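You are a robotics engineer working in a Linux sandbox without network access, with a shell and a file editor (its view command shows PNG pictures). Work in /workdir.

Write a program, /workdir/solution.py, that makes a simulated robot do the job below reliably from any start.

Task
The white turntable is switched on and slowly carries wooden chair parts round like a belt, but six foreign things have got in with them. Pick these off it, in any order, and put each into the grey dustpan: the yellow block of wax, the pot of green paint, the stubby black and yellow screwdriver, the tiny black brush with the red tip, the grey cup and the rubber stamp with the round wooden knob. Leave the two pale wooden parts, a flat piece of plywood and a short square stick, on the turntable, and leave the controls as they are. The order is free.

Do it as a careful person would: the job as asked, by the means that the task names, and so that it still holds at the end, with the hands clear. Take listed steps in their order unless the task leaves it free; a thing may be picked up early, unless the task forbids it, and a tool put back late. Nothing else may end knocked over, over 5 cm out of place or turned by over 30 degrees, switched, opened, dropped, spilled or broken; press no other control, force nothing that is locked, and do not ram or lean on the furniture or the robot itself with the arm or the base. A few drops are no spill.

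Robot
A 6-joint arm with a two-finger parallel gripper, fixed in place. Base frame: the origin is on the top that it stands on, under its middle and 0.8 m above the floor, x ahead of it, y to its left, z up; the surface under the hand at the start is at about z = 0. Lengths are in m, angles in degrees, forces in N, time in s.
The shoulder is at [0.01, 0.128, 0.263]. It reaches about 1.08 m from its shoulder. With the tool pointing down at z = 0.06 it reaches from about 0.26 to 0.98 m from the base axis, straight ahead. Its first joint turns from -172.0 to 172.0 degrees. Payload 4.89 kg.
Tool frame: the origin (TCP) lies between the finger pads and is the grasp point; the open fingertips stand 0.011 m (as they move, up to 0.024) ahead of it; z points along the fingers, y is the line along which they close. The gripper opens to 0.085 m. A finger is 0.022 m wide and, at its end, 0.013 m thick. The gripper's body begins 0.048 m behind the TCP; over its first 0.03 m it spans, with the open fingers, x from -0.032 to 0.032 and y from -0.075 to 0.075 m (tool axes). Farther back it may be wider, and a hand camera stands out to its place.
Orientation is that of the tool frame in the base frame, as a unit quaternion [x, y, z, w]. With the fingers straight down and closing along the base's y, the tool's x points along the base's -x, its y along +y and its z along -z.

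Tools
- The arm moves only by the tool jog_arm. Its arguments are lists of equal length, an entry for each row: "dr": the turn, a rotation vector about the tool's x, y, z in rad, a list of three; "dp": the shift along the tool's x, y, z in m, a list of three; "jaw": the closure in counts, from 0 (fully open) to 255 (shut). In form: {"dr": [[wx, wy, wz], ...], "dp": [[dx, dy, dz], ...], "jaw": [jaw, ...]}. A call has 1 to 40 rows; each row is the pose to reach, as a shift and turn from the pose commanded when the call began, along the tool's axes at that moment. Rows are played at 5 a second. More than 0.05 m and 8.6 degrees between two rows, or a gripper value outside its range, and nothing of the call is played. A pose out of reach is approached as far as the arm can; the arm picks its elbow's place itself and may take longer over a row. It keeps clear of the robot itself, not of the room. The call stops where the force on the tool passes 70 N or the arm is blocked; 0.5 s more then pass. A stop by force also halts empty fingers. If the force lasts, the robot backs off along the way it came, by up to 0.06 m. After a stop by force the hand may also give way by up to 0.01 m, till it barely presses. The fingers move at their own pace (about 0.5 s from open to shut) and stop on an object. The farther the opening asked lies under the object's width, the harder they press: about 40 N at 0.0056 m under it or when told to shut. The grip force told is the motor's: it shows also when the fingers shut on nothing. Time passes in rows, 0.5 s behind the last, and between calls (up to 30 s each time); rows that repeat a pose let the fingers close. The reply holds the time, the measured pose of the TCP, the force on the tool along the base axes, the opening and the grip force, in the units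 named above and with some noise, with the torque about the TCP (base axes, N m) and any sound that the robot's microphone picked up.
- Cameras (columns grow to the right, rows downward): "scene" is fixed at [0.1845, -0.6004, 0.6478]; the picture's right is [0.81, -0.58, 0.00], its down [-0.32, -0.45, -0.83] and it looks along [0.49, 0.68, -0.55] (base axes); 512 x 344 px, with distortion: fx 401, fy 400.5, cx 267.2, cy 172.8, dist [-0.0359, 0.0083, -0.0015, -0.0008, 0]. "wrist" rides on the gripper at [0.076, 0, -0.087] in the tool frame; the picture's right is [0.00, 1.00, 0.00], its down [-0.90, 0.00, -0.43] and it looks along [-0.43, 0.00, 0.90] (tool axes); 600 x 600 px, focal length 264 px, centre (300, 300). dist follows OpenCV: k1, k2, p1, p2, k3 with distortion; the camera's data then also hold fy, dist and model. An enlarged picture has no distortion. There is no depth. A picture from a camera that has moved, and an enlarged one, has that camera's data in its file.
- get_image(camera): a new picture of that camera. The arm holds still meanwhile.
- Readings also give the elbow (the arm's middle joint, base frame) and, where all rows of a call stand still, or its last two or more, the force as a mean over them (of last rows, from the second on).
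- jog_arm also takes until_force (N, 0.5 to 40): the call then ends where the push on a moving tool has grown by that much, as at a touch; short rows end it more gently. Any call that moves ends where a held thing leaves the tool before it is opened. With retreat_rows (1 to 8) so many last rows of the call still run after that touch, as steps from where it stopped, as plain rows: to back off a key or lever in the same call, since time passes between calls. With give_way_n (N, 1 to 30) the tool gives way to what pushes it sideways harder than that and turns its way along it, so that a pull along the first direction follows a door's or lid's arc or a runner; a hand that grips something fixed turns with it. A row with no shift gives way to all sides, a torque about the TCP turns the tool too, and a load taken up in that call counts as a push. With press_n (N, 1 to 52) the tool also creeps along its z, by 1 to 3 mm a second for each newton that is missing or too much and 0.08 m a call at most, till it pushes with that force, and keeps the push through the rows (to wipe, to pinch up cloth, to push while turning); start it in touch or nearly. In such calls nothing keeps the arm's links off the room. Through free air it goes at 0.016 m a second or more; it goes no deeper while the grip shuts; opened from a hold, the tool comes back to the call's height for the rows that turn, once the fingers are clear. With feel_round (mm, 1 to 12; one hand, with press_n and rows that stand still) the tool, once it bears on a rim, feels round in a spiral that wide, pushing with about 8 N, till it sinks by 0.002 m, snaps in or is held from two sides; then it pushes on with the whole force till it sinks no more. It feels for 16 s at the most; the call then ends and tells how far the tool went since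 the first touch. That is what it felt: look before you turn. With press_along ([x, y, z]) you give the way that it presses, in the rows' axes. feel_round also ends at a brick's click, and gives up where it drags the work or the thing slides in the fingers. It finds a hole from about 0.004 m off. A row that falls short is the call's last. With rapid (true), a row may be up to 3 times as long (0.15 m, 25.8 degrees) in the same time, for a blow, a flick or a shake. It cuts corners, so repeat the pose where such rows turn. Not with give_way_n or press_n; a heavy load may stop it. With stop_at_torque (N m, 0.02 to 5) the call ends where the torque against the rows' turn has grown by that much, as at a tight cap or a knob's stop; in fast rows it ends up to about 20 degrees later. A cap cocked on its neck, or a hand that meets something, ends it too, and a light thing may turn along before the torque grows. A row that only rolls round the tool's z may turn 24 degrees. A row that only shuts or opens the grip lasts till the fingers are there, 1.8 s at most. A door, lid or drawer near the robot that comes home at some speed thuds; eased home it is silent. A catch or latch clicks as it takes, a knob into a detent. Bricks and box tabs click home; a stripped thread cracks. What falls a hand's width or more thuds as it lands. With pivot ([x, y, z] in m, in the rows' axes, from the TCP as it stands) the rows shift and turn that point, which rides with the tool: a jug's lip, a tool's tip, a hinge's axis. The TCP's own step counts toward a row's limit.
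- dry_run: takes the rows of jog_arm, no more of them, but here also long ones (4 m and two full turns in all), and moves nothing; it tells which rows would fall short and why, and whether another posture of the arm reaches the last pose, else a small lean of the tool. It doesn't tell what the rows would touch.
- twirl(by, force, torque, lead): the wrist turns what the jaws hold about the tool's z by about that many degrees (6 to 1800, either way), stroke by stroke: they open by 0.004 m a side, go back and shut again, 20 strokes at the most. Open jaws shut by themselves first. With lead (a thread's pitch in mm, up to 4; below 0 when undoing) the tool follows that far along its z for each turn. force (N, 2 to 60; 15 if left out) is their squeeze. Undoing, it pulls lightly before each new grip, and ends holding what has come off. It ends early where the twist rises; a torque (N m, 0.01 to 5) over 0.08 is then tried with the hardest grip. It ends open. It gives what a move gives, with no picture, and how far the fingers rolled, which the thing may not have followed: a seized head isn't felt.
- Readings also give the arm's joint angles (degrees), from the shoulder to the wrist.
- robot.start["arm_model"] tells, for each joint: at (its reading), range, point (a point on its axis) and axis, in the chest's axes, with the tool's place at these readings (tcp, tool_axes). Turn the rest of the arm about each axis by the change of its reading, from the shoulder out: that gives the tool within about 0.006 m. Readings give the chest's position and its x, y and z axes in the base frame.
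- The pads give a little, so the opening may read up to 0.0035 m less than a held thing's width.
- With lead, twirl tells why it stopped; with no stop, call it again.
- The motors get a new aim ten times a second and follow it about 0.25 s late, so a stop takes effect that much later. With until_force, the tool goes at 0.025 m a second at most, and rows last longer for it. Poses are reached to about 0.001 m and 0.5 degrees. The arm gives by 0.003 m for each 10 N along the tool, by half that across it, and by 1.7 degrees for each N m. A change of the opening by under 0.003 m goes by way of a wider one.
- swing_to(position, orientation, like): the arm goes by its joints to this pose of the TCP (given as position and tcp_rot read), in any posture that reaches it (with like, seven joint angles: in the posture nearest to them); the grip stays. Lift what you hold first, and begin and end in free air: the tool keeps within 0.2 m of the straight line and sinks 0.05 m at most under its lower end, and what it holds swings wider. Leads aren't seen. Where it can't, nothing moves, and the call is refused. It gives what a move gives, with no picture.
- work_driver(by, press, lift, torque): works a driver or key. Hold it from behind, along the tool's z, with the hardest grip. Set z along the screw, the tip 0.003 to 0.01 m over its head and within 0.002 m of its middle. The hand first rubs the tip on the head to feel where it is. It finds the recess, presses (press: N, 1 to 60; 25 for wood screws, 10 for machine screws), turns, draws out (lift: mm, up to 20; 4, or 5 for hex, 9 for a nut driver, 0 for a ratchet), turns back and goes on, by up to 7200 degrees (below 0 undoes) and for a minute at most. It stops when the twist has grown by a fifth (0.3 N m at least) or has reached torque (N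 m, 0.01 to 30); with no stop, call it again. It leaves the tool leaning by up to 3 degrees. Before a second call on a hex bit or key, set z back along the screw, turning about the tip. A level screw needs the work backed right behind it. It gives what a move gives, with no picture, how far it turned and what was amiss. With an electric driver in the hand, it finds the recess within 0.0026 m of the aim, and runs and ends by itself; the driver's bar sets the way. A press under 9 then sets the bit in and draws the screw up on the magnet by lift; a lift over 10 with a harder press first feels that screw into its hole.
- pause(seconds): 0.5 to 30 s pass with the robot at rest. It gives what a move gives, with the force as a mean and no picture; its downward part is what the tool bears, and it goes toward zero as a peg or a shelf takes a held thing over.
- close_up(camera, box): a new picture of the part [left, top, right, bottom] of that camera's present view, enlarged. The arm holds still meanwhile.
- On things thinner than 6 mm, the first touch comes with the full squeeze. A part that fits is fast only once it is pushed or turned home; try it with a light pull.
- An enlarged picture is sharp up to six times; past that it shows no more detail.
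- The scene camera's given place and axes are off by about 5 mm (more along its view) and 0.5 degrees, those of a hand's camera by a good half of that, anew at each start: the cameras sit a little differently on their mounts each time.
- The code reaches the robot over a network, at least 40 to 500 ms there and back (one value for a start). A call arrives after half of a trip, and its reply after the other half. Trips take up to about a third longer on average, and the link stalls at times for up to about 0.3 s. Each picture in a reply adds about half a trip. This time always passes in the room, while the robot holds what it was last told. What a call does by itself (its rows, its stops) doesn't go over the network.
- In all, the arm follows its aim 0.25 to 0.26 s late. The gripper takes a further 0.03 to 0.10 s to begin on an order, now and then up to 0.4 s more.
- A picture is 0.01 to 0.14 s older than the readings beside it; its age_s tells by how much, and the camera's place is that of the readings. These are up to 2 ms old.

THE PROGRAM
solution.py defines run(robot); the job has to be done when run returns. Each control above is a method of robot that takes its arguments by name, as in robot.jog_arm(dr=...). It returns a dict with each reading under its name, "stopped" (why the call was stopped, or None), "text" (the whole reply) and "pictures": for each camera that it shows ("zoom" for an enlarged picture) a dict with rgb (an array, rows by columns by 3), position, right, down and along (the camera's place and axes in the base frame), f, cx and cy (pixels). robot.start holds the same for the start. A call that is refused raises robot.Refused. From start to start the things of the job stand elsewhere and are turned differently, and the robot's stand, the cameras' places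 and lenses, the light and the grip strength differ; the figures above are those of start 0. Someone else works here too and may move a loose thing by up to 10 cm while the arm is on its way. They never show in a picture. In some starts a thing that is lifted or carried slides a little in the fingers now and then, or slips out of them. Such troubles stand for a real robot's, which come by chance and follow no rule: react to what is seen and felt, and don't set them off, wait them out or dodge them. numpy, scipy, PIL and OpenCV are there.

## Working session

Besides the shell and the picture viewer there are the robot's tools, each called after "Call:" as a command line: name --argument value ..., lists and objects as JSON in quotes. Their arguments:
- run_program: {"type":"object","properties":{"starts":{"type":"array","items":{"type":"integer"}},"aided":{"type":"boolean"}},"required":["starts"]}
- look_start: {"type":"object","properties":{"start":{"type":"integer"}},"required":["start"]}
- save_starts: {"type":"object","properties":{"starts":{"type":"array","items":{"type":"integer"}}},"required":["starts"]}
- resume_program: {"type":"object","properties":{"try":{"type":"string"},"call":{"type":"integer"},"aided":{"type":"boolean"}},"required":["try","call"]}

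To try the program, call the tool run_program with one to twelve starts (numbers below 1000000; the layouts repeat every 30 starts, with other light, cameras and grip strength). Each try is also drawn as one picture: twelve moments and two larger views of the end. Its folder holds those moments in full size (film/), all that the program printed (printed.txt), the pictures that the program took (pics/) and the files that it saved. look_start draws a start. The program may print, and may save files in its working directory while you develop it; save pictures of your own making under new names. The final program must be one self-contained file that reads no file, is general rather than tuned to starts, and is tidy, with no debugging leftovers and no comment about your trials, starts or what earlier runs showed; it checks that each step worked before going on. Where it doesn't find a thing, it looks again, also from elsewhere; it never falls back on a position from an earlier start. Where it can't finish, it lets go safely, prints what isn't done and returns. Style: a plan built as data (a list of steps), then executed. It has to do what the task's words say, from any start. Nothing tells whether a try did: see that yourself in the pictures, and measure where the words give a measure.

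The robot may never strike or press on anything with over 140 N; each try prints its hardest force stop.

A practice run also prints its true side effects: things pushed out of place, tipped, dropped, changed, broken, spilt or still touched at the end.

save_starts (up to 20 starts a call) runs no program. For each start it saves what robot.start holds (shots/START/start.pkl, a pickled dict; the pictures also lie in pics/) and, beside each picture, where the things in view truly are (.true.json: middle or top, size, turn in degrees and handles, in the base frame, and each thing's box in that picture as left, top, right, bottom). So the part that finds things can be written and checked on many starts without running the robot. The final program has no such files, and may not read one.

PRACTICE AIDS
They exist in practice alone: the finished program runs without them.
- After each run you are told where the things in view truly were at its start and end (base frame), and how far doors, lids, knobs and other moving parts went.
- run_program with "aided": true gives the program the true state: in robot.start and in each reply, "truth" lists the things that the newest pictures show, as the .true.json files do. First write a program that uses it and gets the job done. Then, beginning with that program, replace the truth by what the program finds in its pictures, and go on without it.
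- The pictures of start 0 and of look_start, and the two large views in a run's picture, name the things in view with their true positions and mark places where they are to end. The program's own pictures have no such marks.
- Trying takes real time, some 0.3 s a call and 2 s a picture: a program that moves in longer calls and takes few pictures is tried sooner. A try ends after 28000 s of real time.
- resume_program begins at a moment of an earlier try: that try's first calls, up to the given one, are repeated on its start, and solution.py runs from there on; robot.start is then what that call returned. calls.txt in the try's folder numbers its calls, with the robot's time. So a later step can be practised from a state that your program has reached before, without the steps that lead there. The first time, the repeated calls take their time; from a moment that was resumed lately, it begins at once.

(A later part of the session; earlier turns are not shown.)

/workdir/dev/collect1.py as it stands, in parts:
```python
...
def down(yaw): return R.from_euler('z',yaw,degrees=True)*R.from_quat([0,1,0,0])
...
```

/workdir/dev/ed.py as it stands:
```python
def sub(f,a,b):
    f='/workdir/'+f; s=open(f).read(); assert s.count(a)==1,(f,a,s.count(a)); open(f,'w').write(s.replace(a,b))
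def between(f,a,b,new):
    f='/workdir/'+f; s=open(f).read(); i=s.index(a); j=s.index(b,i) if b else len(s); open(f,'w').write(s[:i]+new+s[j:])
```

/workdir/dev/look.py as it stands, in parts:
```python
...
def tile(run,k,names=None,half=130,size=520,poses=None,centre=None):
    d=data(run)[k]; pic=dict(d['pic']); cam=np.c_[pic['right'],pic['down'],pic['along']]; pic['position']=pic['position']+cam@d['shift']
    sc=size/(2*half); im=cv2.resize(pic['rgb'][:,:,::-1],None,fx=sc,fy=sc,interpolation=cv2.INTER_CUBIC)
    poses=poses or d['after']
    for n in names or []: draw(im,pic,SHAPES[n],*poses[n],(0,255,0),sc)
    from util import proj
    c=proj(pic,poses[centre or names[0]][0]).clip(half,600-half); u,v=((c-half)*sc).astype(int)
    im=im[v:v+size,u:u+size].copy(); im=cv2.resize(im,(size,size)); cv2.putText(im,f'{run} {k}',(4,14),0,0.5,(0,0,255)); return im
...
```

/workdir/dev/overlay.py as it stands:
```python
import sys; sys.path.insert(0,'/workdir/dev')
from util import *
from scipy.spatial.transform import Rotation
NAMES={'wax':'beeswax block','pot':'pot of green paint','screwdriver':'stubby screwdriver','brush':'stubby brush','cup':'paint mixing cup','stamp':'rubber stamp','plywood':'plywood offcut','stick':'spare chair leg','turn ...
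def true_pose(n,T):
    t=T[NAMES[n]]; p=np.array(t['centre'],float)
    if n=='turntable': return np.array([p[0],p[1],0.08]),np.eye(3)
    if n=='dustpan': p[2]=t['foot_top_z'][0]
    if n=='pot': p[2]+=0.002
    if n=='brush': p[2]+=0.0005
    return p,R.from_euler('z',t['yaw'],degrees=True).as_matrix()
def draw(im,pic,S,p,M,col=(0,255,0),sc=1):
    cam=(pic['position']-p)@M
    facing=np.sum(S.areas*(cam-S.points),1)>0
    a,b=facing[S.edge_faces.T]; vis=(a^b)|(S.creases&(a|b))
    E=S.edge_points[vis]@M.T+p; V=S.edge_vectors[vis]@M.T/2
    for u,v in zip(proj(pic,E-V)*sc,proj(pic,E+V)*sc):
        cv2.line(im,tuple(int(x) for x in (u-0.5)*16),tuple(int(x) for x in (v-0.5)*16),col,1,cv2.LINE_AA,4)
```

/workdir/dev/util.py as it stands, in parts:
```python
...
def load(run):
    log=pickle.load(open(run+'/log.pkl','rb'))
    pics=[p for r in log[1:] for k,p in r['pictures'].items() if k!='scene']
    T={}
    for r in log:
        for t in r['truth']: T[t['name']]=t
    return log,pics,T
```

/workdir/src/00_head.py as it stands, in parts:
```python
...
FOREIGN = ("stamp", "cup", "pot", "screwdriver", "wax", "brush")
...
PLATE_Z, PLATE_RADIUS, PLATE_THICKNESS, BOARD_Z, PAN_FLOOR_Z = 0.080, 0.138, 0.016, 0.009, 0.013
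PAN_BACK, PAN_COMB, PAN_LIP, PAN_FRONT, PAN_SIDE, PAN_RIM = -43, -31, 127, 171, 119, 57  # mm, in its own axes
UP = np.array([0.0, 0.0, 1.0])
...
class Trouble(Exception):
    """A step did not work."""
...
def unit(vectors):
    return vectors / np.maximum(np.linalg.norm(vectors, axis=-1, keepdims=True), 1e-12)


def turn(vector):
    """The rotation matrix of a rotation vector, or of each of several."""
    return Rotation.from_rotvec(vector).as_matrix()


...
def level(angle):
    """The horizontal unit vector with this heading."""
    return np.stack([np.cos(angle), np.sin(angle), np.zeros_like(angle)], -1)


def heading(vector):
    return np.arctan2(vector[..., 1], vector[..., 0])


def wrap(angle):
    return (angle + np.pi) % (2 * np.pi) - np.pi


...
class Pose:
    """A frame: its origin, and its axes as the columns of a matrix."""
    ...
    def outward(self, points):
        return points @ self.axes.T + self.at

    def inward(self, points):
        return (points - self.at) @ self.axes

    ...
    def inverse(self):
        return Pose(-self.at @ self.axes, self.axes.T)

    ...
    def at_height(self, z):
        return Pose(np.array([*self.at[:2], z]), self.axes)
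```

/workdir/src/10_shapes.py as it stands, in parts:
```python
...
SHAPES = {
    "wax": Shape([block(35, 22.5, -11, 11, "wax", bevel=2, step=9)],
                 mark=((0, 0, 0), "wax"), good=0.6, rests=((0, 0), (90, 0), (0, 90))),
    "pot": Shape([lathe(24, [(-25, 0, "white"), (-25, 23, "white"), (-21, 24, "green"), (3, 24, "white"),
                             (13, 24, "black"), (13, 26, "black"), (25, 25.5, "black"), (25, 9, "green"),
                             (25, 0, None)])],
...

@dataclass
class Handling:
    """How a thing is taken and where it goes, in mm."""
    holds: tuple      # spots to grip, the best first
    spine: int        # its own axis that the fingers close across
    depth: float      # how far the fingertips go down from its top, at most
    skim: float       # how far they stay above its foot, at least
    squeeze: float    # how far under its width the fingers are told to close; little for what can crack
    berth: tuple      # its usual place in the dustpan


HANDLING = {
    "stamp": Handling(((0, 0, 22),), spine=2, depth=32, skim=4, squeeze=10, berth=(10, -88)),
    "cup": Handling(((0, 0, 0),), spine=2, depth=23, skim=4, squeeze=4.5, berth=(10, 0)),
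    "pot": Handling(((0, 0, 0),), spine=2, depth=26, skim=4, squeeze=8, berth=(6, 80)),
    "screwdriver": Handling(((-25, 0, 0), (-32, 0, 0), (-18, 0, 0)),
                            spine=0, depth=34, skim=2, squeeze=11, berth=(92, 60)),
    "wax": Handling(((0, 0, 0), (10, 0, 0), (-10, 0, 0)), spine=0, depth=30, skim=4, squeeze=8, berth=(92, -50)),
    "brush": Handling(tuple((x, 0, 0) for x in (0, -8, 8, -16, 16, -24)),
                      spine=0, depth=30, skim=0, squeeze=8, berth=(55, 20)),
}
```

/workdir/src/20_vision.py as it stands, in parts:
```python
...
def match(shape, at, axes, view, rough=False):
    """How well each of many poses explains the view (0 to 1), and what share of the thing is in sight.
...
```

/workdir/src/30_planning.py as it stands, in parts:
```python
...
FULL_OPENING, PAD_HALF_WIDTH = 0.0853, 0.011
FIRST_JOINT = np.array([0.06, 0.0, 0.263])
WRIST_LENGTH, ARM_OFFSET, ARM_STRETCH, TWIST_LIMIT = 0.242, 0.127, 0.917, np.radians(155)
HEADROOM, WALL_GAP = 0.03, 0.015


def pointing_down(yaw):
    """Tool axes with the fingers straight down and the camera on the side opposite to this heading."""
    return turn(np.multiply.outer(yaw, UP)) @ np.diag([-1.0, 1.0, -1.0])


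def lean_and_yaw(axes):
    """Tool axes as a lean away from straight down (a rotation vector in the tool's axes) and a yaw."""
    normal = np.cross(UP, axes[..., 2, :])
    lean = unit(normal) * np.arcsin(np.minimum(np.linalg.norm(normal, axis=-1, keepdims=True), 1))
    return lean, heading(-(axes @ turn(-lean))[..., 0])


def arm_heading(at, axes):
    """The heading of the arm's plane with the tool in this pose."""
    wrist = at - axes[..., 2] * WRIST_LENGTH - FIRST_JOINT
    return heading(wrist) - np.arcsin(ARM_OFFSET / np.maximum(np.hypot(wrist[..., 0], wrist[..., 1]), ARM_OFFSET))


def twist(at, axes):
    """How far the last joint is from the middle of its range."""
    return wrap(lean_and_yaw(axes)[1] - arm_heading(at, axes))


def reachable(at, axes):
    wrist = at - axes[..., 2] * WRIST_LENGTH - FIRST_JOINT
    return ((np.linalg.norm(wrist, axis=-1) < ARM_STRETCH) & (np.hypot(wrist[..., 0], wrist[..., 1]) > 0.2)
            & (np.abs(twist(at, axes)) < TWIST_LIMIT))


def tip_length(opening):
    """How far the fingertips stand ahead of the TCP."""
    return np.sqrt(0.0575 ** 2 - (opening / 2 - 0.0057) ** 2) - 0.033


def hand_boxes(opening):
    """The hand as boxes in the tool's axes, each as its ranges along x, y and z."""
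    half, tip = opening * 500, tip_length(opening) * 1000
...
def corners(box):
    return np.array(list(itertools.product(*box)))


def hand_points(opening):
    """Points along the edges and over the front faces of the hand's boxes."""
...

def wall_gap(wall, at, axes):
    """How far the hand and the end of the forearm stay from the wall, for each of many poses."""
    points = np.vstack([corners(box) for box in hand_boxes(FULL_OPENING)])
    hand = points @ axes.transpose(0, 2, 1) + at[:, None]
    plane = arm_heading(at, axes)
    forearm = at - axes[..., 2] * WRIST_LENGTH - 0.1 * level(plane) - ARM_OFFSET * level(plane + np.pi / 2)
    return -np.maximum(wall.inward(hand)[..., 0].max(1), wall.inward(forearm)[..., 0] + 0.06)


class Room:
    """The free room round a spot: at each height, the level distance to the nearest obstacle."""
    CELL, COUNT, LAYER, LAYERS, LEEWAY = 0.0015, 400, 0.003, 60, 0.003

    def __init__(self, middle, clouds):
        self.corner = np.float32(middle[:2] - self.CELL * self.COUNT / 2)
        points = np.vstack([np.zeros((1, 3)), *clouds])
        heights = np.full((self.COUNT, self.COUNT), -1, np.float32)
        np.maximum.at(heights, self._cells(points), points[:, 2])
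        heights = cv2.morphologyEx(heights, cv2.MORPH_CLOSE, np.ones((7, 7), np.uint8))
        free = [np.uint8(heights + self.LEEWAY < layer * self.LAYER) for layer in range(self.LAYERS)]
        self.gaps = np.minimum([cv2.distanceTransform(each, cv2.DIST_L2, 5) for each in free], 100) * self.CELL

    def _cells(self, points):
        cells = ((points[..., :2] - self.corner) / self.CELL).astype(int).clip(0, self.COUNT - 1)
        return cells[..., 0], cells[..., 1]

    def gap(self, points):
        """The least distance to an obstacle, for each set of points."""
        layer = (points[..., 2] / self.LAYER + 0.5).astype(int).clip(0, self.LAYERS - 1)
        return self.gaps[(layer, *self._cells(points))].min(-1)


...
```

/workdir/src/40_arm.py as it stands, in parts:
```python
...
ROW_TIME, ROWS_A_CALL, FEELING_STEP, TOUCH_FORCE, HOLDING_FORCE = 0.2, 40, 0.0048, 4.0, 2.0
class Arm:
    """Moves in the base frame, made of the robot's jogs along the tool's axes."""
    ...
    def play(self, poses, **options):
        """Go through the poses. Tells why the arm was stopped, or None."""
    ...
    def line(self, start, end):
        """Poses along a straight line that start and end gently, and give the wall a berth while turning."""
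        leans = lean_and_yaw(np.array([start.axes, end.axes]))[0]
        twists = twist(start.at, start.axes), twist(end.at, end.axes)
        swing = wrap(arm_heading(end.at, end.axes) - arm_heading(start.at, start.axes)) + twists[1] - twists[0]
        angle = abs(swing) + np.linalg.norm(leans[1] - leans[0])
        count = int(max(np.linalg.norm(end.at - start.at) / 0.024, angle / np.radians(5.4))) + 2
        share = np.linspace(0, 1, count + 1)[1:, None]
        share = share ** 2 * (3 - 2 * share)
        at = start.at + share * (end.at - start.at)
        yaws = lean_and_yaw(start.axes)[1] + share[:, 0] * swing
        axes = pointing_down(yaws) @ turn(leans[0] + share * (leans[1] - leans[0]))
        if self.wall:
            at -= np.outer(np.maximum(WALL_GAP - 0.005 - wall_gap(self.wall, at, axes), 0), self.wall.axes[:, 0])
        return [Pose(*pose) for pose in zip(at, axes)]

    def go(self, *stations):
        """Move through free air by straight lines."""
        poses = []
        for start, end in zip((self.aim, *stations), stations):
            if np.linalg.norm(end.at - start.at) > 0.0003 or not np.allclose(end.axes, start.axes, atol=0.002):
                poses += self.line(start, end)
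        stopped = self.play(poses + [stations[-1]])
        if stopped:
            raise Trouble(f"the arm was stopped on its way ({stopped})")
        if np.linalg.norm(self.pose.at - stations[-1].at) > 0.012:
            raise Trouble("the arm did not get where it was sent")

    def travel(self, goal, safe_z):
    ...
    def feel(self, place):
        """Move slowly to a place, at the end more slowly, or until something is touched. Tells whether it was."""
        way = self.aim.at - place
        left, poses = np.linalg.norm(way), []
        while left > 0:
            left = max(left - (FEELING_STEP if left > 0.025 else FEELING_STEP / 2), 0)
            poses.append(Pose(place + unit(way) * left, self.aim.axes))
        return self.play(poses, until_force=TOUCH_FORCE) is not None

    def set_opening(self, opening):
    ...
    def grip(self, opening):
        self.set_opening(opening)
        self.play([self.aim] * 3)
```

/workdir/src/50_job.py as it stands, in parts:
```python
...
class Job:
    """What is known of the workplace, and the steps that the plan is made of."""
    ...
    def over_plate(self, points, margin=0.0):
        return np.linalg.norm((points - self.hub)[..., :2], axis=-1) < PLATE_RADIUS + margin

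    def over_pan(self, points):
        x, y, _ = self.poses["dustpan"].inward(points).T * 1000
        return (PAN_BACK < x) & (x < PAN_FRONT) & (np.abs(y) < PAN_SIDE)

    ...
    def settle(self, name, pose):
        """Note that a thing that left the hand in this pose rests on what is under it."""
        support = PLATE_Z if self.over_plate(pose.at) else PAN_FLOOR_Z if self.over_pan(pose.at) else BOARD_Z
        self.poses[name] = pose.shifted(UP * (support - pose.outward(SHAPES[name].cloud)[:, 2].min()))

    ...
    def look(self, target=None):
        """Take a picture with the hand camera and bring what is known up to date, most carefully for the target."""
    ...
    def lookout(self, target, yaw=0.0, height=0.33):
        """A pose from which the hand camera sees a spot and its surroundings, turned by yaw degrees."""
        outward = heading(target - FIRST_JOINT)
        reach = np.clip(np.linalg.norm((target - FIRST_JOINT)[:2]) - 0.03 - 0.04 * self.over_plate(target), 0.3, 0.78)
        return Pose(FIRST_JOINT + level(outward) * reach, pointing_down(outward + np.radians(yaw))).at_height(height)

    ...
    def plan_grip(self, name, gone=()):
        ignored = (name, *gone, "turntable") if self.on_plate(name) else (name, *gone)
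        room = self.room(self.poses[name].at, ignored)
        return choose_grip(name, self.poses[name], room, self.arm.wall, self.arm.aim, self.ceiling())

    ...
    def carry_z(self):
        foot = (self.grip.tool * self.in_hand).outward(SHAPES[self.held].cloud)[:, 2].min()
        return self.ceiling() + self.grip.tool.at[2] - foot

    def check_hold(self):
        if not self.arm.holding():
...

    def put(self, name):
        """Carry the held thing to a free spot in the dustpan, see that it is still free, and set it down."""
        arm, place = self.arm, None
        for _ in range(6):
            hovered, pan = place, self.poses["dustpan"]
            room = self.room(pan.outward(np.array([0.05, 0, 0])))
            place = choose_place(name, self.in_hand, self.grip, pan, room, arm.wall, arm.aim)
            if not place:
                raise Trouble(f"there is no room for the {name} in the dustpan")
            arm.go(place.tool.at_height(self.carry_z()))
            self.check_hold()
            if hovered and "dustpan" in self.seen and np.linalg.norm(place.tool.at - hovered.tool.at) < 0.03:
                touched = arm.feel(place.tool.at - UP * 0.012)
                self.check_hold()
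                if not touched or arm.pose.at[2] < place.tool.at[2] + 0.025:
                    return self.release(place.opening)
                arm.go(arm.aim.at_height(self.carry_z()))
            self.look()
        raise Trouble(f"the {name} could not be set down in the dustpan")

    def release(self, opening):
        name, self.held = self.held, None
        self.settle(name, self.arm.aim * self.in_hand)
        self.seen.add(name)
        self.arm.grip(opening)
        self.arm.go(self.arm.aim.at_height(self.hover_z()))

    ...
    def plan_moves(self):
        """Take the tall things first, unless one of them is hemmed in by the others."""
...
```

```bash
cd /workdir && cat > dev/t_reach.py <<'E'
from look import *
import re,collections
D=pickle.load(open('/workdir/runs/014_start60/reach.pkl','rb'))
rows=[]; why=collections.Counter()
for d in D:
    m=re.match(r'would fall short: row (\d+)[^(]*\(row \d+: ([^;]*)',d['text'])
    first=int(m[1])-2 if m else None
    near=d['rs'][0]<0.65
    why[(near,m and m[2], first is not None and first<=0)]+=1
    if first is None or first<=0:
        if m: print(np.degrees(d['lean']).round(),round(np.degrees(twist(level(np.array(d['h']))*d['rs'][0]+UP*d['z'],d['axes']))),near,d['text'][:20],m[2])
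        continue
    at=level(np.array(d['h']))*d['rs'][first]+UP*d['z']; ax=d['axes']
    w=at-ax[:,2]*WRIST_LENGTH-FIRST_JOINT; pl=arm_heading(at,ax)
    radial=w@level(pl); pitch=np.degrees(np.arctan2(ax[:,2]@level(pl),-ax[2,2])); side=np.degrees(np.arcsin(ax[:,2]@level(pl+np.pi/2)))
    p=np.radians(pitch)
    w1=np.array([radial,w[2]])-0.1*np.array([np.cos(p),np.sin(p)])
    rows.append((near,np.hypot(*w[:2]),np.linalg.norm(w),pitch,side,np.degrees(twist(at,ax)),np.linalg.norm(w1),w1[0],w1[1],d['rs'][first],m[2]))
for k,v in why.items(): print(k,v)
import matplotlib; matplotlib.use('Agg'); import matplotlib.pyplot as P
f,a=P.subplots(2,3,figsize=(15,8))
for near,ax in ((True,a[0]),(False,a[1])):
    R=[r for r in rows if r[0]==near]; A=np.array([r[1:10] for r in R]); c=[sorted({x[-1] for x in rows}).index(r[-1]) for r in R]
    ax[0].scatter(A[:,2],A[:,0 if near else 1],c=c); ax[0].set_title('wrist dist vs pitch'); ax[1].scatter(A[:,2],A[:,5],c=c); ax[1].set_title('w1 dist vs pitch'); ax[2].scatter(A[:,6],A[:,7],c=A[:,2])
print(sorted({x[-1] for x in rows}))
P.savefig('a.png',dpi=70)
E
cd dev && python3 t_reach.py
```

```text
[-18. -38.   0.] -133 False would fall short: ro joint 6 at its end (1 is at the shoulder)
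[-3. -7.  0.] -121 False would fall short: ro joint 6 at its end (1 is at the shoulder)
(np.False_, None, False) 6
(np.True_, None, False) 123
(np.False_, 'joint 3 at its end (1 is at the shoulder)', False) 92
(np.True_, "the arm would meet the robot's body", False) 176
(np.False_, 'joint 6 at its end (1 is at the shoulder)', True) 2
(np.True_, 'joint 6 at its end (1 is at the shoulder)', False) 1Traceback (most recent call last):
  File "/workdir/dev/t_reach.py", line 20, in <module>
    import matplotlib; matplotlib.use('Agg'); import matplotlib.pyplot as P
    ^^^^^^^^^^^^^^^^^
ModuleNotFoundError: No module named 'matplotlib'
```

```bash
cd /workdir/dev && python3 - <<'E'
s=open('t_reach.py').read()
s=s[:s.index('import matplotlib')]+'''
for near in (True,False):
    A=np.array([r[1:10] for r in rows if r[0]==near and 'joint 6' not in r[-1]])
    for lo in range(-45,45,10):
        B=A[(A[:,2]>=lo)&(A[:,2]<lo+10)]
        if len(B): print(near,lo,len(B),'wrist xy %.3f-%.3f  3d %.3f-%.3f  w1 %.3f-%.3f  tcp r %.2f-%.2f'%tuple(x for k in (0,1,5,8) for x in (B[:,k].min(),B[:,k].max())))
'''
open('t_reach.py','w').write(s)
E
python3 t_reach.py
```

```text
[-18. -38.   0.] -133 False would fall short: ro joint 6 at its end (1 is at the shoulder)
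[-3. -7.  0.] -121 False would fall short: ro joint 6 at its end (1 is at the shoulder)
(np.False_, None, False) 6
(np.True_, None, False) 123
(np.False_, 'joint 3 at its end (1 is at the shoulder)', False) 92
(np.True_, "the arm would meet the robot's body", False) 176
(np.False_, 'joint 6 at its end (1 is at the shoulder)', True) 2
(np.True_, 'joint 6 at its end (1 is at the shoulder)', False) 1
True -45 2 wrist xy 0.260-0.375  3d 0.260-0.375  w1 0.156-0.280  tcp r 0.26-0.28
True -35 7 wrist xy 0.240-0.352  3d 0.260-0.363  w1 0.161-0.284  tcp r 0.27-0.35
True -25 18 wrist xy 0.218-0.343  3d 0.261-0.344  w1 0.156-0.251  tcp r 0.26-0.35
True -15 44 wrist xy 0.183-0.298  3d 0.231-0.311  w1 0.153-0.239  tcp r 0.26-0.40
True -5 37 wrist xy 0.184-0.293  3d 0.240-0.293  w1 0.153-0.222  tcp r 0.26-0.43
True 5 30 wrist xy 0.184-0.291  3d 0.265-0.291  w1 0.153-0.180  tcp r 0.28-0.43
True 15 23 wrist xy 0.174-0.285  3d 0.269-0.287  w1 0.151-0.179  tcp r 0.28-0.47
True 25 14 wrist xy 0.229-0.281  3d 0.260-0.289  w1 0.149-0.161  tcp r 0.36-0.45
True 35 1 wrist xy 0.257-0.257  3d 0.260-0.260  w1 0.146-0.146  tcp r 0.44-0.44
False -45 2 wrist xy 0.911-0.915  3d 0.912-0.915  w1 0.829-0.830  tcp r 0.83-0.85
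False -35 5 wrist xy 0.883-0.922  3d 0.905-0.925  w1 0.822-0.830  tcp r 0.81-0.87
False -25 14 wrist xy 0.902-0.934  3d 0.919-0.934  w1 0.823-0.832  tcp r 0.88-0.93
False -15 30 wrist xy 0.902-0.939  3d 0.923-0.939  w1 0.822-0.832  tcp r 0.90-0.98
False -5 18 wrist xy 0.905-0.938  3d 0.932-0.938  w1 0.824-0.832  tcp r 0.94-1.02
False 5 12 wrist xy 0.913-0.939  3d 0.928-0.940  w1 0.821-0.832  tcp r 1.01-1.05
False 15 10 wrist xy 0.921-0.931  3d 0.927-0.937  w1 0.822-0.831  tcp r 1.02-1.08
False 25 1 wrist xy 0.916-0.916  3d 0.916-0.916  w1 0.822-0.822  tcp r 1.06-1.06
```

```bash
cd /workdir && cat dev/overlay.py; ls shots/5 shots/5/pics; python3 - <<'E'
import json,glob
for n in range(30):
    T={}
    for f in glob.glob(f'/workdir/shots/{n}/**/*.true.json',recursive=True):
        j=json.load(open(f)); j=j if isinstance(j,list) else j.get('things',j)
        for t in j: T[t['name']]=t
    p=T['dustpan']; h=T['turntable plate']
    print(n,p['centre'],{k:v for k,v in p.items() if 'turn' in k or 'yaw' in k},h['centre'], len([k for k in T if k in('beeswax block','pot of green paint','stubby screwdriver','stubby brush','paint mixing cup','rubber stamp','plywood offcut','spare chair leg')]))
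E
```

```text
import sys; sys.path.insert(0,'/workdir/dev')
from util import *
from scipy.spatial.transform import Rotation
NAMES={'wax':'beeswax block','pot':'pot of green paint','screwdriver':'stubby screwdriver','brush':'stubby brush','cup':'paint mixing cup','stamp':'rubber stamp','plywood':'plywood offcut','stick':'spare chair leg','turntable':'turntable plate','dustpan':'dustpan'}
def true_pose(n,T):
    t=T[NAMES[n]]; p=np.array(t['centre'],float)
    if n=='turntable': return np.array([p[0],p[1],0.08]),np.eye(3)
    if n=='dustpan': p[2]=t['foot_top_z'][0]
    if n=='pot': p[2]+=0.002
    if n=='brush': p[2]+=0.0005
    return p,R.from_euler('z',t['yaw'],degrees=True).as_matrix()
def draw(im,pic,S,p,M,col=(0,255,0),sc=1):
    cam=(pic['position']-p)@M
    facing=np.sum(S.areas*(cam-S.points),1)>0
    a,b=facing[S.edge_faces.T]; vis=(a^b)|(S.creases&(a|b))
    E=S.edge_points[vis]@M.T+p; V=S.edge_vectors[vis]@M.T/2
    for u,v in zip(proj(pic,E-V)*sc,proj(pic,E+V)*sc):
        cv2.line(im,tuple(int(x) for x in (u-0.5)*16),tuple(int(x) for x in (v-0.5)*16),col,1,cv2.LINE_AA,4)
shots/5:
pics
start.pkl

shots/5/pics:
000_scene.json
000_scene.png
000_scene.true.json
000_wrist.json
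000_wrist.png
000_wrist.true.jsonTraceback (most recent call last):
  File "<stdin>", line 7, in <module>
KeyError: 'turntable plate'
```

```bash
cd /workdir && cat dev/util.py; python3 - <<'E'
import json,glob
for n in range(30):
    T={}
    for f in glob.glob(f'/workdir/shots/{n}/**/*.true.json',recursive=True):
        j=json.load(open(f)); j=j if isinstance(j,list) else j.get('things',j)
        for t in j: T[t['name']]=t
    p=T['dustpan']; h=T.get('turntable plate')
    print(n,p['centre'][:2],p['yaw'],h and h['centre'][:2], [k[:9] for k in ('beeswax block','pot of green paint','stubby screwdriver','stubby brush','paint mixing cup','rubber stamp','plywood offcut','spare chair leg') if k not in T])
E
```

```text
import cv2,glob,numpy as np,pickle,json
from scipy.spatial.transform import Rotation as R
def proj(pic,P):
    d=np.asarray(P,float)-pic['position']; z=d@pic['along']
    x=(d@pic['right'])/z; y=(d@pic['down'])/z
    if 'dist' in pic:
        k1,k2,p1,p2,k3=pic['dist']; r2=x*x+y*y; k=1+k1*r2+k2*r2**2+k3*r2**3
        x,y=x*k+2*p1*x*y+p2*(r2+2*x*x), y*k+p1*(r2+2*y*y)+2*p2*x*y
    return np.stack([pic['cx']+pic['f']*x, pic['cy']+pic.get('fy',pic['f'])*y],-1)
def back(pic,uv,z):
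    d=pic['along']+(uv[0]-pic['cx'])/pic['f']*pic['right']+(uv[1]-pic['cy'])/pic['f']*pic['down']
    return pic['position']+d*(z-pic['position'][2])/d[2]
def rect(pic,c,yaw,z,xr,yr,res=0.0005,grid=0.02):
    xs=np.arange(xr[0],xr[1],res); ys=np.arange(yr[1],yr[0],-res)
    X,Y=np.meshgrid(xs,ys); a=np.radians(yaw)
    P=np.stack([c[0]+X*np.cos(a)-Y*np.sin(a),c[1]+X*np.sin(a)+Y*np.cos(a),X*0+z],-1)
    uv=(proj(pic,P)-0.5).astype(np.float32)
    im=cv2.remap(pic['rgb'][:,:,::-1].copy(),uv[...,0],uv[...,1],cv2.INTER_CUBIC)
    if grid:
        o=im.copy()
        for x in np.arange(np.ceil(xr[0]/grid)*grid,xr[1],grid):
            u=int(round((x-xr[0])/res)); cv2.line(o,(u,0),(u,im.shape[0]),(0,255,0) if abs(x)>1e-6 else (0,0,255),1)
        for y in np.arange(np.ceil(yr[0]/grid)*grid,yr[1],grid):
            v=int(round((yr[1]-y)/res)); cv2.line(o,(0,v),(im.shape[1],v),(0,255,0) if abs(y)>1e-6 else (0,0,255),1)
        im=cv2.addWeighted(im,0.7,o,0.3,0)
        for x in np.arange(np.ceil(xr[0]/grid)*grid,xr[1],grid): cv2.putText(im,str(round(x*1000)),(int((x-xr[0])/res)-10,10),0,0.35,(0,0,255))
        for y in np.arange(np.ceil(yr[0]/grid)*grid,yr[1],grid): cv2.putText(im,str(round(y*1000)),(0,int((yr[1]-y)/res)),0,0.35,(0,0,255))
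    return im
def load(run):
    log=pickle.load(open(run+'/log.pkl','rb'))
    pics=[p for r in log[1:] for k,p in r['pictures'].items() if k!='scene']
    T={}
    for r in log:
        for t in r['truth']: T[t['name']]=t
    return log,pics,T
0 [0.545, -0.069] -60.0 None ['stubby br', 'plywood o', 'spare cha']
1 [0.475, -0.1] 4.0 None ['plywood o', 'spare cha']
2 [0.386, -0.103] 27.0 None ['plywood o', 'spare cha']
3 [0.538, -0.076] 115.0 None ['spare cha']
4 [0.589, -0.09] 70.0 None ['plywood o', 'spare cha']
5 [0.582, -0.096] -1.0 None ['plywood o', 'spare cha']
6 [0.564, -0.108] 124.0 None ['plywood o', 'spare cha']
7 [0.581, -0.096] 119.0 None ['plywood o', 'spare cha']
8 [0.529, -0.066] 43.0 None ['plywood o', 'spare cha']
9 [0.597, -0.079] 115.0 None ['plywood o', 'spare cha']
10 [0.492, -0.043] -38.0 None ['plywood o', 'spare cha']
11 [0.533, -0.159] 51.0 None ['plywood o', 'spare cha']
12 [0.563, -0.022] 76.0 None ['spare cha']
13 [0.342, -0.352] -95.0 [0.574, -0.541] []
14 [0.548, -0.072] 119.0 None ['plywood o', 'spare cha']
15 [0.488, -0.025] 141.0 None ['plywood o', 'spare cha']
16 [0.548, -0.121] 176.0 None ['plywood o', 'spare cha']
17 [0.547, -0.045] 1.0 None ['plywood o', 'spare cha']
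18 [0.48, -0.1] -36.0 None ['stubby br', 'plywood o', 'spare cha']
19 [0.513, -0.016] -8.0 None ['spare cha']
20 [0.529, -0.045] -59.0 None ['plywood o', 'spare cha']
21 [0.466, -0.119] 89.0 [0.823, -0.012] []
22 [0.578, -0.095] -63.0 None ['plywood o', 'spare cha']
23 [0.55, -0.066] 65.0 None ['plywood o', 'spare cha']
24 [0.488, -0.048] -48.0 None ['plywood o', 'spare cha']
25 [0.611, -0.071] -88.0 None ['plywood o', 'spare cha']
26 [0.564, -0.071] 68.0 None ['plywood o', 'spare cha']
27 [0.616, -0.101] 96.0 [0.894, -0.083] ['spare cha']
28 [0.457, -0.175] 77.0 None ['plywood o', 'spare cha']
29 [0.355, -0.322] -115.0 [0.574, -0.541] []
```

```bash
cd /workdir && python3 - <<'E'
import sys; sys.path.insert(0,'dev')
from ed import *
P='src/30_planning.py'
sub(P,'''WRIST_LENGTH, ARM_OFFSET, ARM_STRETCH, TWIST_LIMIT = 0.242, 0.127, 0.917, np.radians(155)
HEADROOM, WALL_GAP = 0.03, 0.015
''','''HAND_LENGTH, WRIST_LENGTH, ARM_OFFSET = 0.242, 0.1, 0.127
LEAST_REACH, ARM_STRETCH, TWIST_LIMIT = 0.31, 0.812, np.radians(155)
HEADROOM, WALL_GAP, AMPLE_GAP = 0.03, 0.01, 0.008
''')
between(P,'def arm_heading','def tip_length','''def arm_heading(at, axes):
    """The heading of the arm's plane with the tool in this pose."""
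    wrist = at - axes[..., 2] * HAND_LENGTH - FIRST_JOINT
    return heading(wrist) - np.arcsin(ARM_OFFSET / np.maximum(np.hypot(wrist[..., 0], wrist[..., 1]), ARM_OFFSET))


def twist(at, axes):
    """How far the last joint is from the middle of its range."""
    return wrap(lean_and_yaw(axes)[1] - arm_heading(at, axes))


def forearm_end(at, axes):
    side = level(arm_heading(at, axes) + np.pi / 2)
    return at - axes[..., 2] * HAND_LENGTH - unit(np.cross(axes[..., 2], side)) * WRIST_LENGTH - side * ARM_OFFSET


def reachable(at, axes):
    """Whether the arm gets there without stretching out fully, folding onto itself or using up its last joint."""
    nearest = np.linalg.norm((np.array([at, at - axes[..., 2] * HAND_LENGTH]) - FIRST_JOINT)[..., :2], axis=-1).min(0)
    return ((np.linalg.norm(forearm_end(at, axes) - FIRST_JOINT, axis=-1) < ARM_STRETCH) & (nearest > LEAST_REACH)
            & (np.abs(twist(at, axes)) < TWIST_LIMIT))


''')
between(P,'def wall_gap','class Room','''def wall_gap(wall, at, axes):
    """How far the hand and the end of the forearm stay from the wall, for each of many poses."""
    points = np.vstack([corners(box) for box in hand_boxes(FULL_OPENING)])
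    hand = points @ axes.transpose(0, 2, 1) + at[:, None]
    return -np.maximum(wall.inward(hand)[..., 0].max(1), wall.inward(forearm_end(at, axes))[..., 0] + 0.06)


''')
between(P,'@dataclass\nclass Grip',None,'''@dataclass
class Grip:
    """A tool pose with the width of the thing, the opening to come and go with, and the room to spare."""
    tool: Pose
    width: float
    opening: float
    gap: float
    merit: float


def best_of(at, axes, width, opening, gap, cost):
    """The best of many tool poses as a list of one, or of none. Room beyond what is ample counts little."""
    merit = np.minimum(gap, AMPLE_GAP) + 0.2 * np.minimum(gap, 2 * AMPLE_GAP) - cost
    ranked = [k for k in np.argsort(-merit) if gap[k] > 0]
    return [Grip(Pose(at[k], axes[k]), width, opening, gap[k], merit[k]) for k in ranked[:1]]


def closings(pose, cloud, hold):
    """Ways to close on a thing: the width with its yaws and middles, across its narrowest and along its sides."""
    flattest = pose.axes[:, np.abs(pose.axes[2]).round(1).argmin()]
    yaws = heading(flattest) + np.radians(np.arange(0, 360, 10))
    across = level(yaws + np.pi / 2)
    between_pads = np.abs(level(yaws) @ (cloud - hold).T) < PAD_HALF_WIDTH
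    spans = np.ma.array(across @ (cloud - hold).T, mask=~between_pads)
    low, high = spans.min(1).data, spans.max(1).data
    widths, middles = high - low, hold + across * (high + low)[:, None] / 2
    narrow = widths < widths.min() + 0.0025
    for chosen in (narrow, ~narrow & (np.arange(len(yaws)) % 9 == 0) & (widths < FULL_OPENING - 0.008)):
        if chosen.any():
            yield widths[chosen].max(), yaws[chosen], middles[chosen]


def choose_grip(name, pose, room, wall, hand, ceiling):
    """The best way to take a thing from above, or None. Upright, narrow grips near the hand's yaw are preferred."""
    handling, cloud = HANDLING[name], pose.outward(SHAPES[name].cloud)
    foot_z, top_z = cloud[:, 2].min(), cloud[:, 2].max()
    tips_z = max(foot_z + handling.skim / 1000, top_z - handling.depth / 1000)
    leans = np.radians([(roll, pitch, 0) for roll in np.linspace(-1, 1, 7) * handling.roll
                        for pitch in range(-40, 41, 8)])
    grips = []
    for rank, hold in enumerate(pose.outward(np.array(handling.holds) / 1000)):
        for awkward, (width, yaws, middles) in enumerate(closings(pose, cloud[cloud[:, 2] >= tips_z], hold)):
            axes = np.concatenate([pointing_down(yaw) @ turn(leans) for yaw in yaws])
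            contact = np.repeat(middles, len(leans), 0)
            contact[:, 2] = tips_z + min(0.015, (top_z - tips_z) / 2)
            shut = hand_points(width)
            back = (tips_z - contact[:, 2] - (axes[:, 2] @ shut.T).min(1)) / -axes[:, 2, 2]
            at = contact - axes[..., 2] * back[:, None]
            cost = (np.tile(np.abs(leans) @ (0.0015 / np.radians(handling.roll) + 0.01, 0.006, 0), len(yaws))
                    + 0.0004 * rank + 0.004 * awkward + 0.0004 * np.abs(twist(at, axes) - twist(hand.at, hand.axes)))
            usable = reachable(at, axes) & reachable(at + UP * (ceiling - foot_z), axes)
            at, axes, cost = at[usable], axes[usable], cost[usable]
            for opening in np.unique(np.minimum(width + np.array([0.022, 0.016, 0.011, 0.007]),
                                                min(3 * width + 0.002, FULL_OPENING))):
                points = np.vstack([shut, hand_points(opening)])
                gap = room.gap(points @ np.float32(axes).transpose(0, 2, 1) + np.float32(at)[:, None])
                gap = np.minimum(gap, wall_gap(wall, at, axes) - WALL_GAP).clip(None, (opening - width) / 2 + 0.001)
                grips += best_of(at, axes, width, opening, gap, cost - 0.025 * (opening - width))
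    return max(grips, key=lambda grip: grip.merit, default=None)


def choose_place(name, in_hand, grip, pan, room, wall, hand, drop):
    """The best way to set a held thing down in the dustpan as it stood before, or None.

    The hand stays higher by drop, and the thing has the floor under it to itself unless that is over 3 cm.
    """
    thing = grip.tool * in_hand
    cloud = thing.outward(SHAPES[name].edge_points[::3])
    foot = np.array([*thing.at[:2], cloud[:, 2].min()])
    opening = min(grip.width + 0.009, FULL_OPENING)
    points = np.vstack([cloud + UP * drop * (drop > 0.03), grip.tool.outward(hand_points(opening)) + UP * drop]) - foot
    points = points[points[:, 2] < room.LAYER * room.LAYERS]
    spots = corners([np.arange(PAN_COMB + 20, PAN_LIP - 20, 7), np.arange(15 - PAN_SIDE, PAN_SIDE - 14, 8), [0]]) / 1000
    floor = pan.outward(spots) * (1, 1, 0) + UP * PAN_FLOOR_Z
    detour = 0.04 * np.linalg.norm(spots[:, :2] - np.array(HANDLING[name].berth) / 1000, axis=1)
    square = heading(pan.axes[:, 0]) - heading(thing.axes[:, 0])
    places = []
    for spin in turn(np.outer(square + np.radians(np.arange(0, 360, 15)), UP)):
        at = floor + spin @ (grip.tool.at - foot) + UP * drop
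        axes = np.tile(spin @ grip.tool.axes, (len(at), 1, 1))
        outline = (cloud - foot) @ spin.T @ pan.axes
        gap = np.min([PAN_LIP / 1000 + 0.012 - spots[:, 0] - outline[:, 0].max(),
                      spots[:, 0] + outline[:, 0].min() - PAN_COMB / 1000,
                      PAN_SIDE / 1000 - spots[:, 1] - outline[:, 1].max(),
                      PAN_SIDE / 1000 + spots[:, 1] + outline[:, 1].min(),
                      wall_gap(wall, at, axes) - WALL_GAP], 0) * reachable(at, axes)
        free = gap > 0
        gap[free] = np.minimum(gap[free], room.gap(np.float32(points @ spin.T) + np.float32(floor[free])[:, None]))
        cost = detour + 0.0006 * np.abs(twist(at, axes) - twist(hand.at, hand.axes))
        places += best_of(at, axes, grip.width, opening, gap - 0.002, cost)
    return max(places, key=lambda place: place.merit, default=None)
''')
S='src/10_shapes.py'
sub(S,'''    spine: int        # its own axis that the fingers close across
''','''    roll: float       # how many degrees the line between the fingers may be off level
''')
between(S,'HANDLING = {',None,'''HANDLING = {
    "stamp": Handling(((0, 0, 22),), roll=18, depth=32, skim=4, squeeze=10, berth=(10, -88)),
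    "cup": Handling(((0, 0, 0),), roll=6, depth=23, skim=4, squeeze=4.5, berth=(10, 0)),
    "pot": Handling(((0, 0, 0),), roll=6, depth=26, skim=4, squeeze=8, berth=(6, 80)),
    "screwdriver": Handling(((-25, 0, 0), (-32, 0, 0), (-18, 0, 0)),
                            roll=18, depth=34, skim=2, squeeze=11, berth=(92, 60)),
    "wax": Handling(((0, 0, 0), (10, 0, 0), (-10, 0, 0)), roll=9, depth=30, skim=4, squeeze=8, berth=(92, -50)),
    "brush": Handling(tuple((x, 0, 0) for x in (0, -8, 8, -16, 16, -24)),
                      roll=6, depth=30, skim=0, squeeze=8, berth=(55, 20)),
}
''')
A='src/40_arm.py'
sub(A,'''        stopped = self.play(poses + [stations[-1]])
        if stopped:
            raise Trouble(f"the arm was stopped on its way ({stopped})")
        if np.linalg.norm(self.pose.at - stations[-1].at) > 0.012:
            raise Trouble("the arm did not get where it was sent")
''','''        self.check_arrival(stations[-1].at, self.play(poses + [stations[-1]]))

    def check_arrival(self, place, stopped):
        if np.linalg.norm(self.pose.at - place) > (0.003 if stopped else 0.008):
            raise Trouble(f"the arm did not get where it was sent ({stopped or 'out of reach'})")
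''')
sub(A,'''        return self.play(poses, until_force=TOUCH_FORCE) is not None
''','''        stopped = self.play(poses, until_force=TOUCH_FORCE)
        if not stopped:
            self.check_arrival(place, stopped)
        return bool(stopped)
''')
sub(A,'WALL_GAP - 0.005 - wall_gap','WALL_GAP - wall_gap')
J='src/50_job.py'
between(J,'    def put(self','    def release','''    def plan_place(self, name):
        """Where to let go of the held thing, and how far over the floor: only in a crowded dustpan not on it."""
        pan = self.poses["dustpan"]
        room = self.room(pan.outward(np.array([0.05, 0, 0])))
        for drop in (0.0, 0.015, 0.03, 0.05):
            place = choose_place(name, self.in_hand, self.grip, pan, room, self.arm.wall, self.arm.aim, drop)
            if place:
                return place, drop
        raise Trouble(f"there is no room for the {name} in the dustpan")

    def put(self, name):
        """Carry the held thing to a free spot in the dustpan, see that it is still free, and set it down."""
        arm, place = self.arm, None
        for _ in range(6):
            hovered, (place, drop) = place, self.plan_place(name)
            arm.go(place.tool.at_height(self.carry_z()))
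            self.check_hold()
            if hovered and "dustpan" in self.seen and np.linalg.norm(place.tool.at - hovered.tool.at) < 0.03:
                arm.feel(place.tool.at - UP * (0.0 if drop else 0.012))
                self.check_hold()
                if arm.pose.at[2] < place.tool.at[2] + 0.025:
                    return self.release(place.opening)
                arm.go(arm.aim.at_height(self.carry_z()))
            self.look()
        raise Trouble(f"the {name} could not be set down in the dustpan")

''')
E
cat > dev/t_plan.py <<'E'
from look import *
import json,collections
def layout(n):
    T={}
    for f in glob.glob(f'/workdir/shots/{n}/pics/*.true.json'):
        j=json.load(open(f)); j=j if isinstance(j,list) else j.get('things',j)
        for t in j: T[t['name']]=t
    P={k:Pose(*true_pose(k,T)) for k in NAMES if NAMES[k] in T and k!='turntable'}
    hubs=np.array([(0.859,-0.047,.08),(0.823,-0.012,.08),(0.894,-0.083,.08),(0.574,-0.541,.08)])
    hub=hubs[np.abs(np.linalg.norm((hubs[:,None]-np.array([P[k].at for k in ('wax','pot','screwdriver','cup','stamp')]))[...,:2],axis=2)-0.093).sum(1).argmin()]
    a=np.radians(-90 if hub[0]<0.6 else -45); R_=turn(UP*(a+np.pi/4))
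    P['turntable']=Pose(hub,np.eye(3))
    P.setdefault('plywood',Pose(hub+R_@[-0.011,-0.006,0.005],R_@turn(UP*np.radians(-152))))
    P.setdefault('stick',Pose(hub+R_@[0.03,-0.004,0.005],R_@turn(UP*np.radians(-152))))
    P.setdefault('brush',Pose(hub+R_@[0.079,0.041,0.0025],R_@turn(UP*np.radians(-152))))
    j=Job.__new__(Job); j.poses=P; j.seen=set(P); j.lost=set(); j.tries=dict.fromkeys(FOREIGN,0); j.spin=0; j.held=None
    j.arm=Arm.__new__(Arm); j.arm.wall=Pose(hub+level(np.array(a))*0.183,turn(UP*a)); j.arm.aim=j.lookout(hub)
    return j
def desc(g): return f'{g.gap*1000:.0f}'+(lambda l:'' if not l.any() else f'<{l[0]},{l[1]}>')(np.degrees(lean_and_yaw(g.tool.axes)[0]).round().astype(int))
def tumble(j,n,rng,where):
    S=SHAPES[n]
    for _ in range(2000):
        axes=turn(UP*rng.uniform(0,6.3))@S.rests[rng.integers(len(S.rests))]
        pan=j.poses['dustpan']
        if where=='pan': at=pan.outward(np.array([rng.uniform(-0.03,0.11),rng.uniform(-0.1,0.1),0]))
        elif where=='plate': at=j.hub+level(rng.uniform(0,6.3,1))[0]*0.125*rng.uniform()**.5
        else: at=j.hub+(pan.outward(np.array([0.05,0,0]))-j.hub)*rng.uniform(0.3,0.8)+rng.normal(size=3)*0.06
        if where=='board' and (j.over_plate(at) or j.over_pan(at)): continue
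        j.settle(n,Pose(at,axes)); c=j.cloud(n)
        if where=='board' and j.over_pan(c).any(): continue
        if where=='pan' and j.over_plate(at): continue
        if j.room(at,(n,'turntable') if where=='plate' else (n,)).gap(c[::5])>0.001: return True
def finish(j):
    out=[]
    for st,n in j.plan_moves()[::2]:
        g=j.plan_grip(n)
        if not g: out.append(f'{n}:NOGRIP'); continue
        old=j.poses.pop(n); j.in_hand=g.tool.inverse()*old; j.grip=g; j.arm.aim=g.tool
        try: p,d=j.plan_place(n)
        except Trouble: out.append(f'{n}:NOPLACE'); j.poses[n]=old; continue
        j.settle(n,p.tool*j.in_hand); j.arm.aim=p.tool
        out.append(f"{n[:2]} {desc(g)}/{p.gap*1000+2:.0f}{' DROP%d'%(d*1000) if d else ''}")
    return out
if __name__=='__main__':
    mode=sys.argv[1]; rng=np.random.default_rng(int(sys.argv[2]))
    if mode=='plain':
        for n in range(int(sys.argv[2]),30,2): print(n,*finish(layout(n)),sep=' | ',flush=True)
    if mode=='pan':
        for k in range(20):
            n=rng.integers(30); j=layout(n); name=FOREIGN[k%4]; tumble(j,name,rng,'pan')
            print(n,name,*[o for o in finish(j) if 'DROP' in o or 'NO' in o],sep=' | ',flush=True)
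    if mode in('board','plate'):
        for i,name in enumerate(FOREIGN):
            res=[]
            for k in range(25):
                j=layout(rng.integers(30))
                for o in FOREIGN[:i]: del j.poses[o]
                if tumble(j,name,rng,mode):
                    g=j.plan_grip(name)
                    if not g:
                        for o in FOREIGN[i+1:]: del j.poses[o]
                        g=j.plan_grip(name)
                    res.append(g.gap*1000 if g else 0)
            print(mode,name,np.sort(res).round().astype(int),flush=True)
E
cd dev; export OMP_NUM_THREADS=1; (python3 t_plan.py plain 0 > /tmp/p0 2>&1 &  python3 t_plan.py plain 1 > /tmp/p1 2>&1; wait); sort -n /tmp/p0 /tmp/p1
```

```text
Still running in the background as job /tmp/bash_jobs.1000/23257a91b4b9 (pid 2814).
```

```bash
sort -n /tmp/p0 /tmp/p1; top -bn1 | head -12
```

```text
0 | st 12/18 | cu 12/19 | po 12/15 | sc 8/12 | wa 12/10 | br 8/5
1 | st 12/21 | cu 12/18 | po 12/13 | sc 8/12 | wa 12/10 | br 10/5
2 | st 12/19 | cu 12/19 | po 12/16 | sc 8/12 | wa 12/8 | br 10/7
3 | st 12/22 | cu 12/19 | po 12/18 | sc 8/14 | wa 12/3 DROP30 | br 10/5
4 | st 12/20 | cu 12/18 | po 12/13 | sc 8<0,-8>/10 | wa 12/3 | br 10/13
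5 | st 12/18 | cu 12/19 | po 12/13 | sc 8<0,8>/12 | wa 12/8 | br 7/10
6 | st 12/18 | cu 12/18 | po 12/18 | sc 8<0,-8>/15 | wa 12/3 DROP30 | br 7<2,0>/3
7 | st 12/18 | cu 12/19 | po 12/19 | sc 8<0,-8>/16 | wa 12/3 DROP30 | br 10/4
8 | st 12/17 | cu 12/18 | po 12/13 | sc 8/12 | wa 12/10 | br 10/10
9 | st 12/22 | cu 12/19 | po 12/18 | sc 8/14 | wa 12/3 DROP30 | br 10/4
10 | st 12/18 | cu 12/19 | po 12/13 | sc 12<-18,0>/19 | wa 12/8 | br 10/3 DROP15
11 | st 12/18 | cu 12/21 | po 12/15 | sc 8/11 | wa 12/10 | br 10/6
12 | st 12/20 | cu 12/19 | po 12/10 | sc 8/12 | wa 12/9 | br 10/10
13 | st 12/20 | cu 12/17 | po 12/18 | sc 9<0,-8>/12 | wa 12/8 DROP30 | br 7/2
14 | st 12/22 | cu 12/19 | po 12/19 | sc 8/13 | wa 12/2 DROP30 | br 7/4
15 | st 12/20 | cu 12/19 | po 12/18 | sc 8/14 | wa 12/2 DROP30 | br 10/2
16 | st 12/18 | cu 12/20 | po 12/11 | sc 8/12 | wa 12/8 DROP30 | br 10/10
17 | st 12/19 | cu 12/19 | po 12/13 | sc 8/11 | wa 12/10 | br 10/5
18 | st 12/19 | cu 12/18 | po 12/13 | sc 8<0,-8>/10 | wa 12/9 | br 8/8
19 | st 12/18 | cu 12/18 | po 12/13 | sc 8<-18,8>/12 | wa 12/13 | br 10/3
20 | st 12/18 | cu 12/18 | po 12/13 | sc 8/12 | wa 12/17 | br 10/13
21 | st 12/17 | cu 12/23 | po 12/16 | sc 8/11 | wa 12/10 | br 8/9
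22 | st 12/19 | cu 12/19 | po 12/16 | sc 8<0,-8>/10 | wa 12/10 | br 10/5
23 | st 12/18 | cu 12/19 | po 12/15 | sc 8/11 | wa 12/8 | br 10/3
24 | st 12/19 | cu 12/19 | po 12/13 | sc 12/11 | wa 12/8 | br 10/7
25 | st 12/17 | cu 12/19 | po 12/16 | sc 8/11 | wa 12/10 | br 10/9
26 | st 12/20 | cu 12/18 | po 12/13 | sc 10<0,-8>/12 | wa 12/7 | br 8/10
27 | st 12/21 | cu 12/18 | po 12/19 | sc 10<12,0>/18 | wa 12/8 DROP30 | br 10/3
28 | st 12/22 | cu 12/19 | po 12/19 | sc 10<0,-8>/13 | wa 10/22 DROP50 | br 10/4
29 | st 12/17 | cu 12/18 | po 12/15 | sc 12/10 | wa 12/10 | br 10/10
top - 12:14:40 up  1:43,  0 users,  load average: 1.85, 1.84, 1.55
Tasks: 74 total, 1 running, 73 sleep, 0 d-sleep, 0 stopped, 0 zombie
%Cpu(s):  2.3 us,  4.7 sy,  0.0 ni, 93.0 id,  0.0 wa,  0.0 hi,  0.0 si,  0.0 st 
MiB Mem :   3987.3 total,   3448.7 free,    344.6 used,    412.4 buff/cache     
MiB Swap:      0.0 total,      0.0 free,      0.0 used.   3642.7 avail Mem 

  PID USER      PR  NI    VIRT    RES    SHR S  %CPU  %MEM     TIME+ COMMAND
  440 root      20   0   21060  14232   4456 S   4.8   0.3   1:22.68 python3.13
 2239 root      20   0       0      0      0 I   4.8   0.0   0:18.05 kdamond.0
 2952 agent     20   0    8484   5624   3372 R   4.8   0.1   0:00.02 top
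    1 root      10 -10   67976  13640   9992 S   0.0   0.3   0:48.49 process_a+
    2 root      20   0       0      0      0 S   0.0   0.0   0:00.00 kthreadd
```

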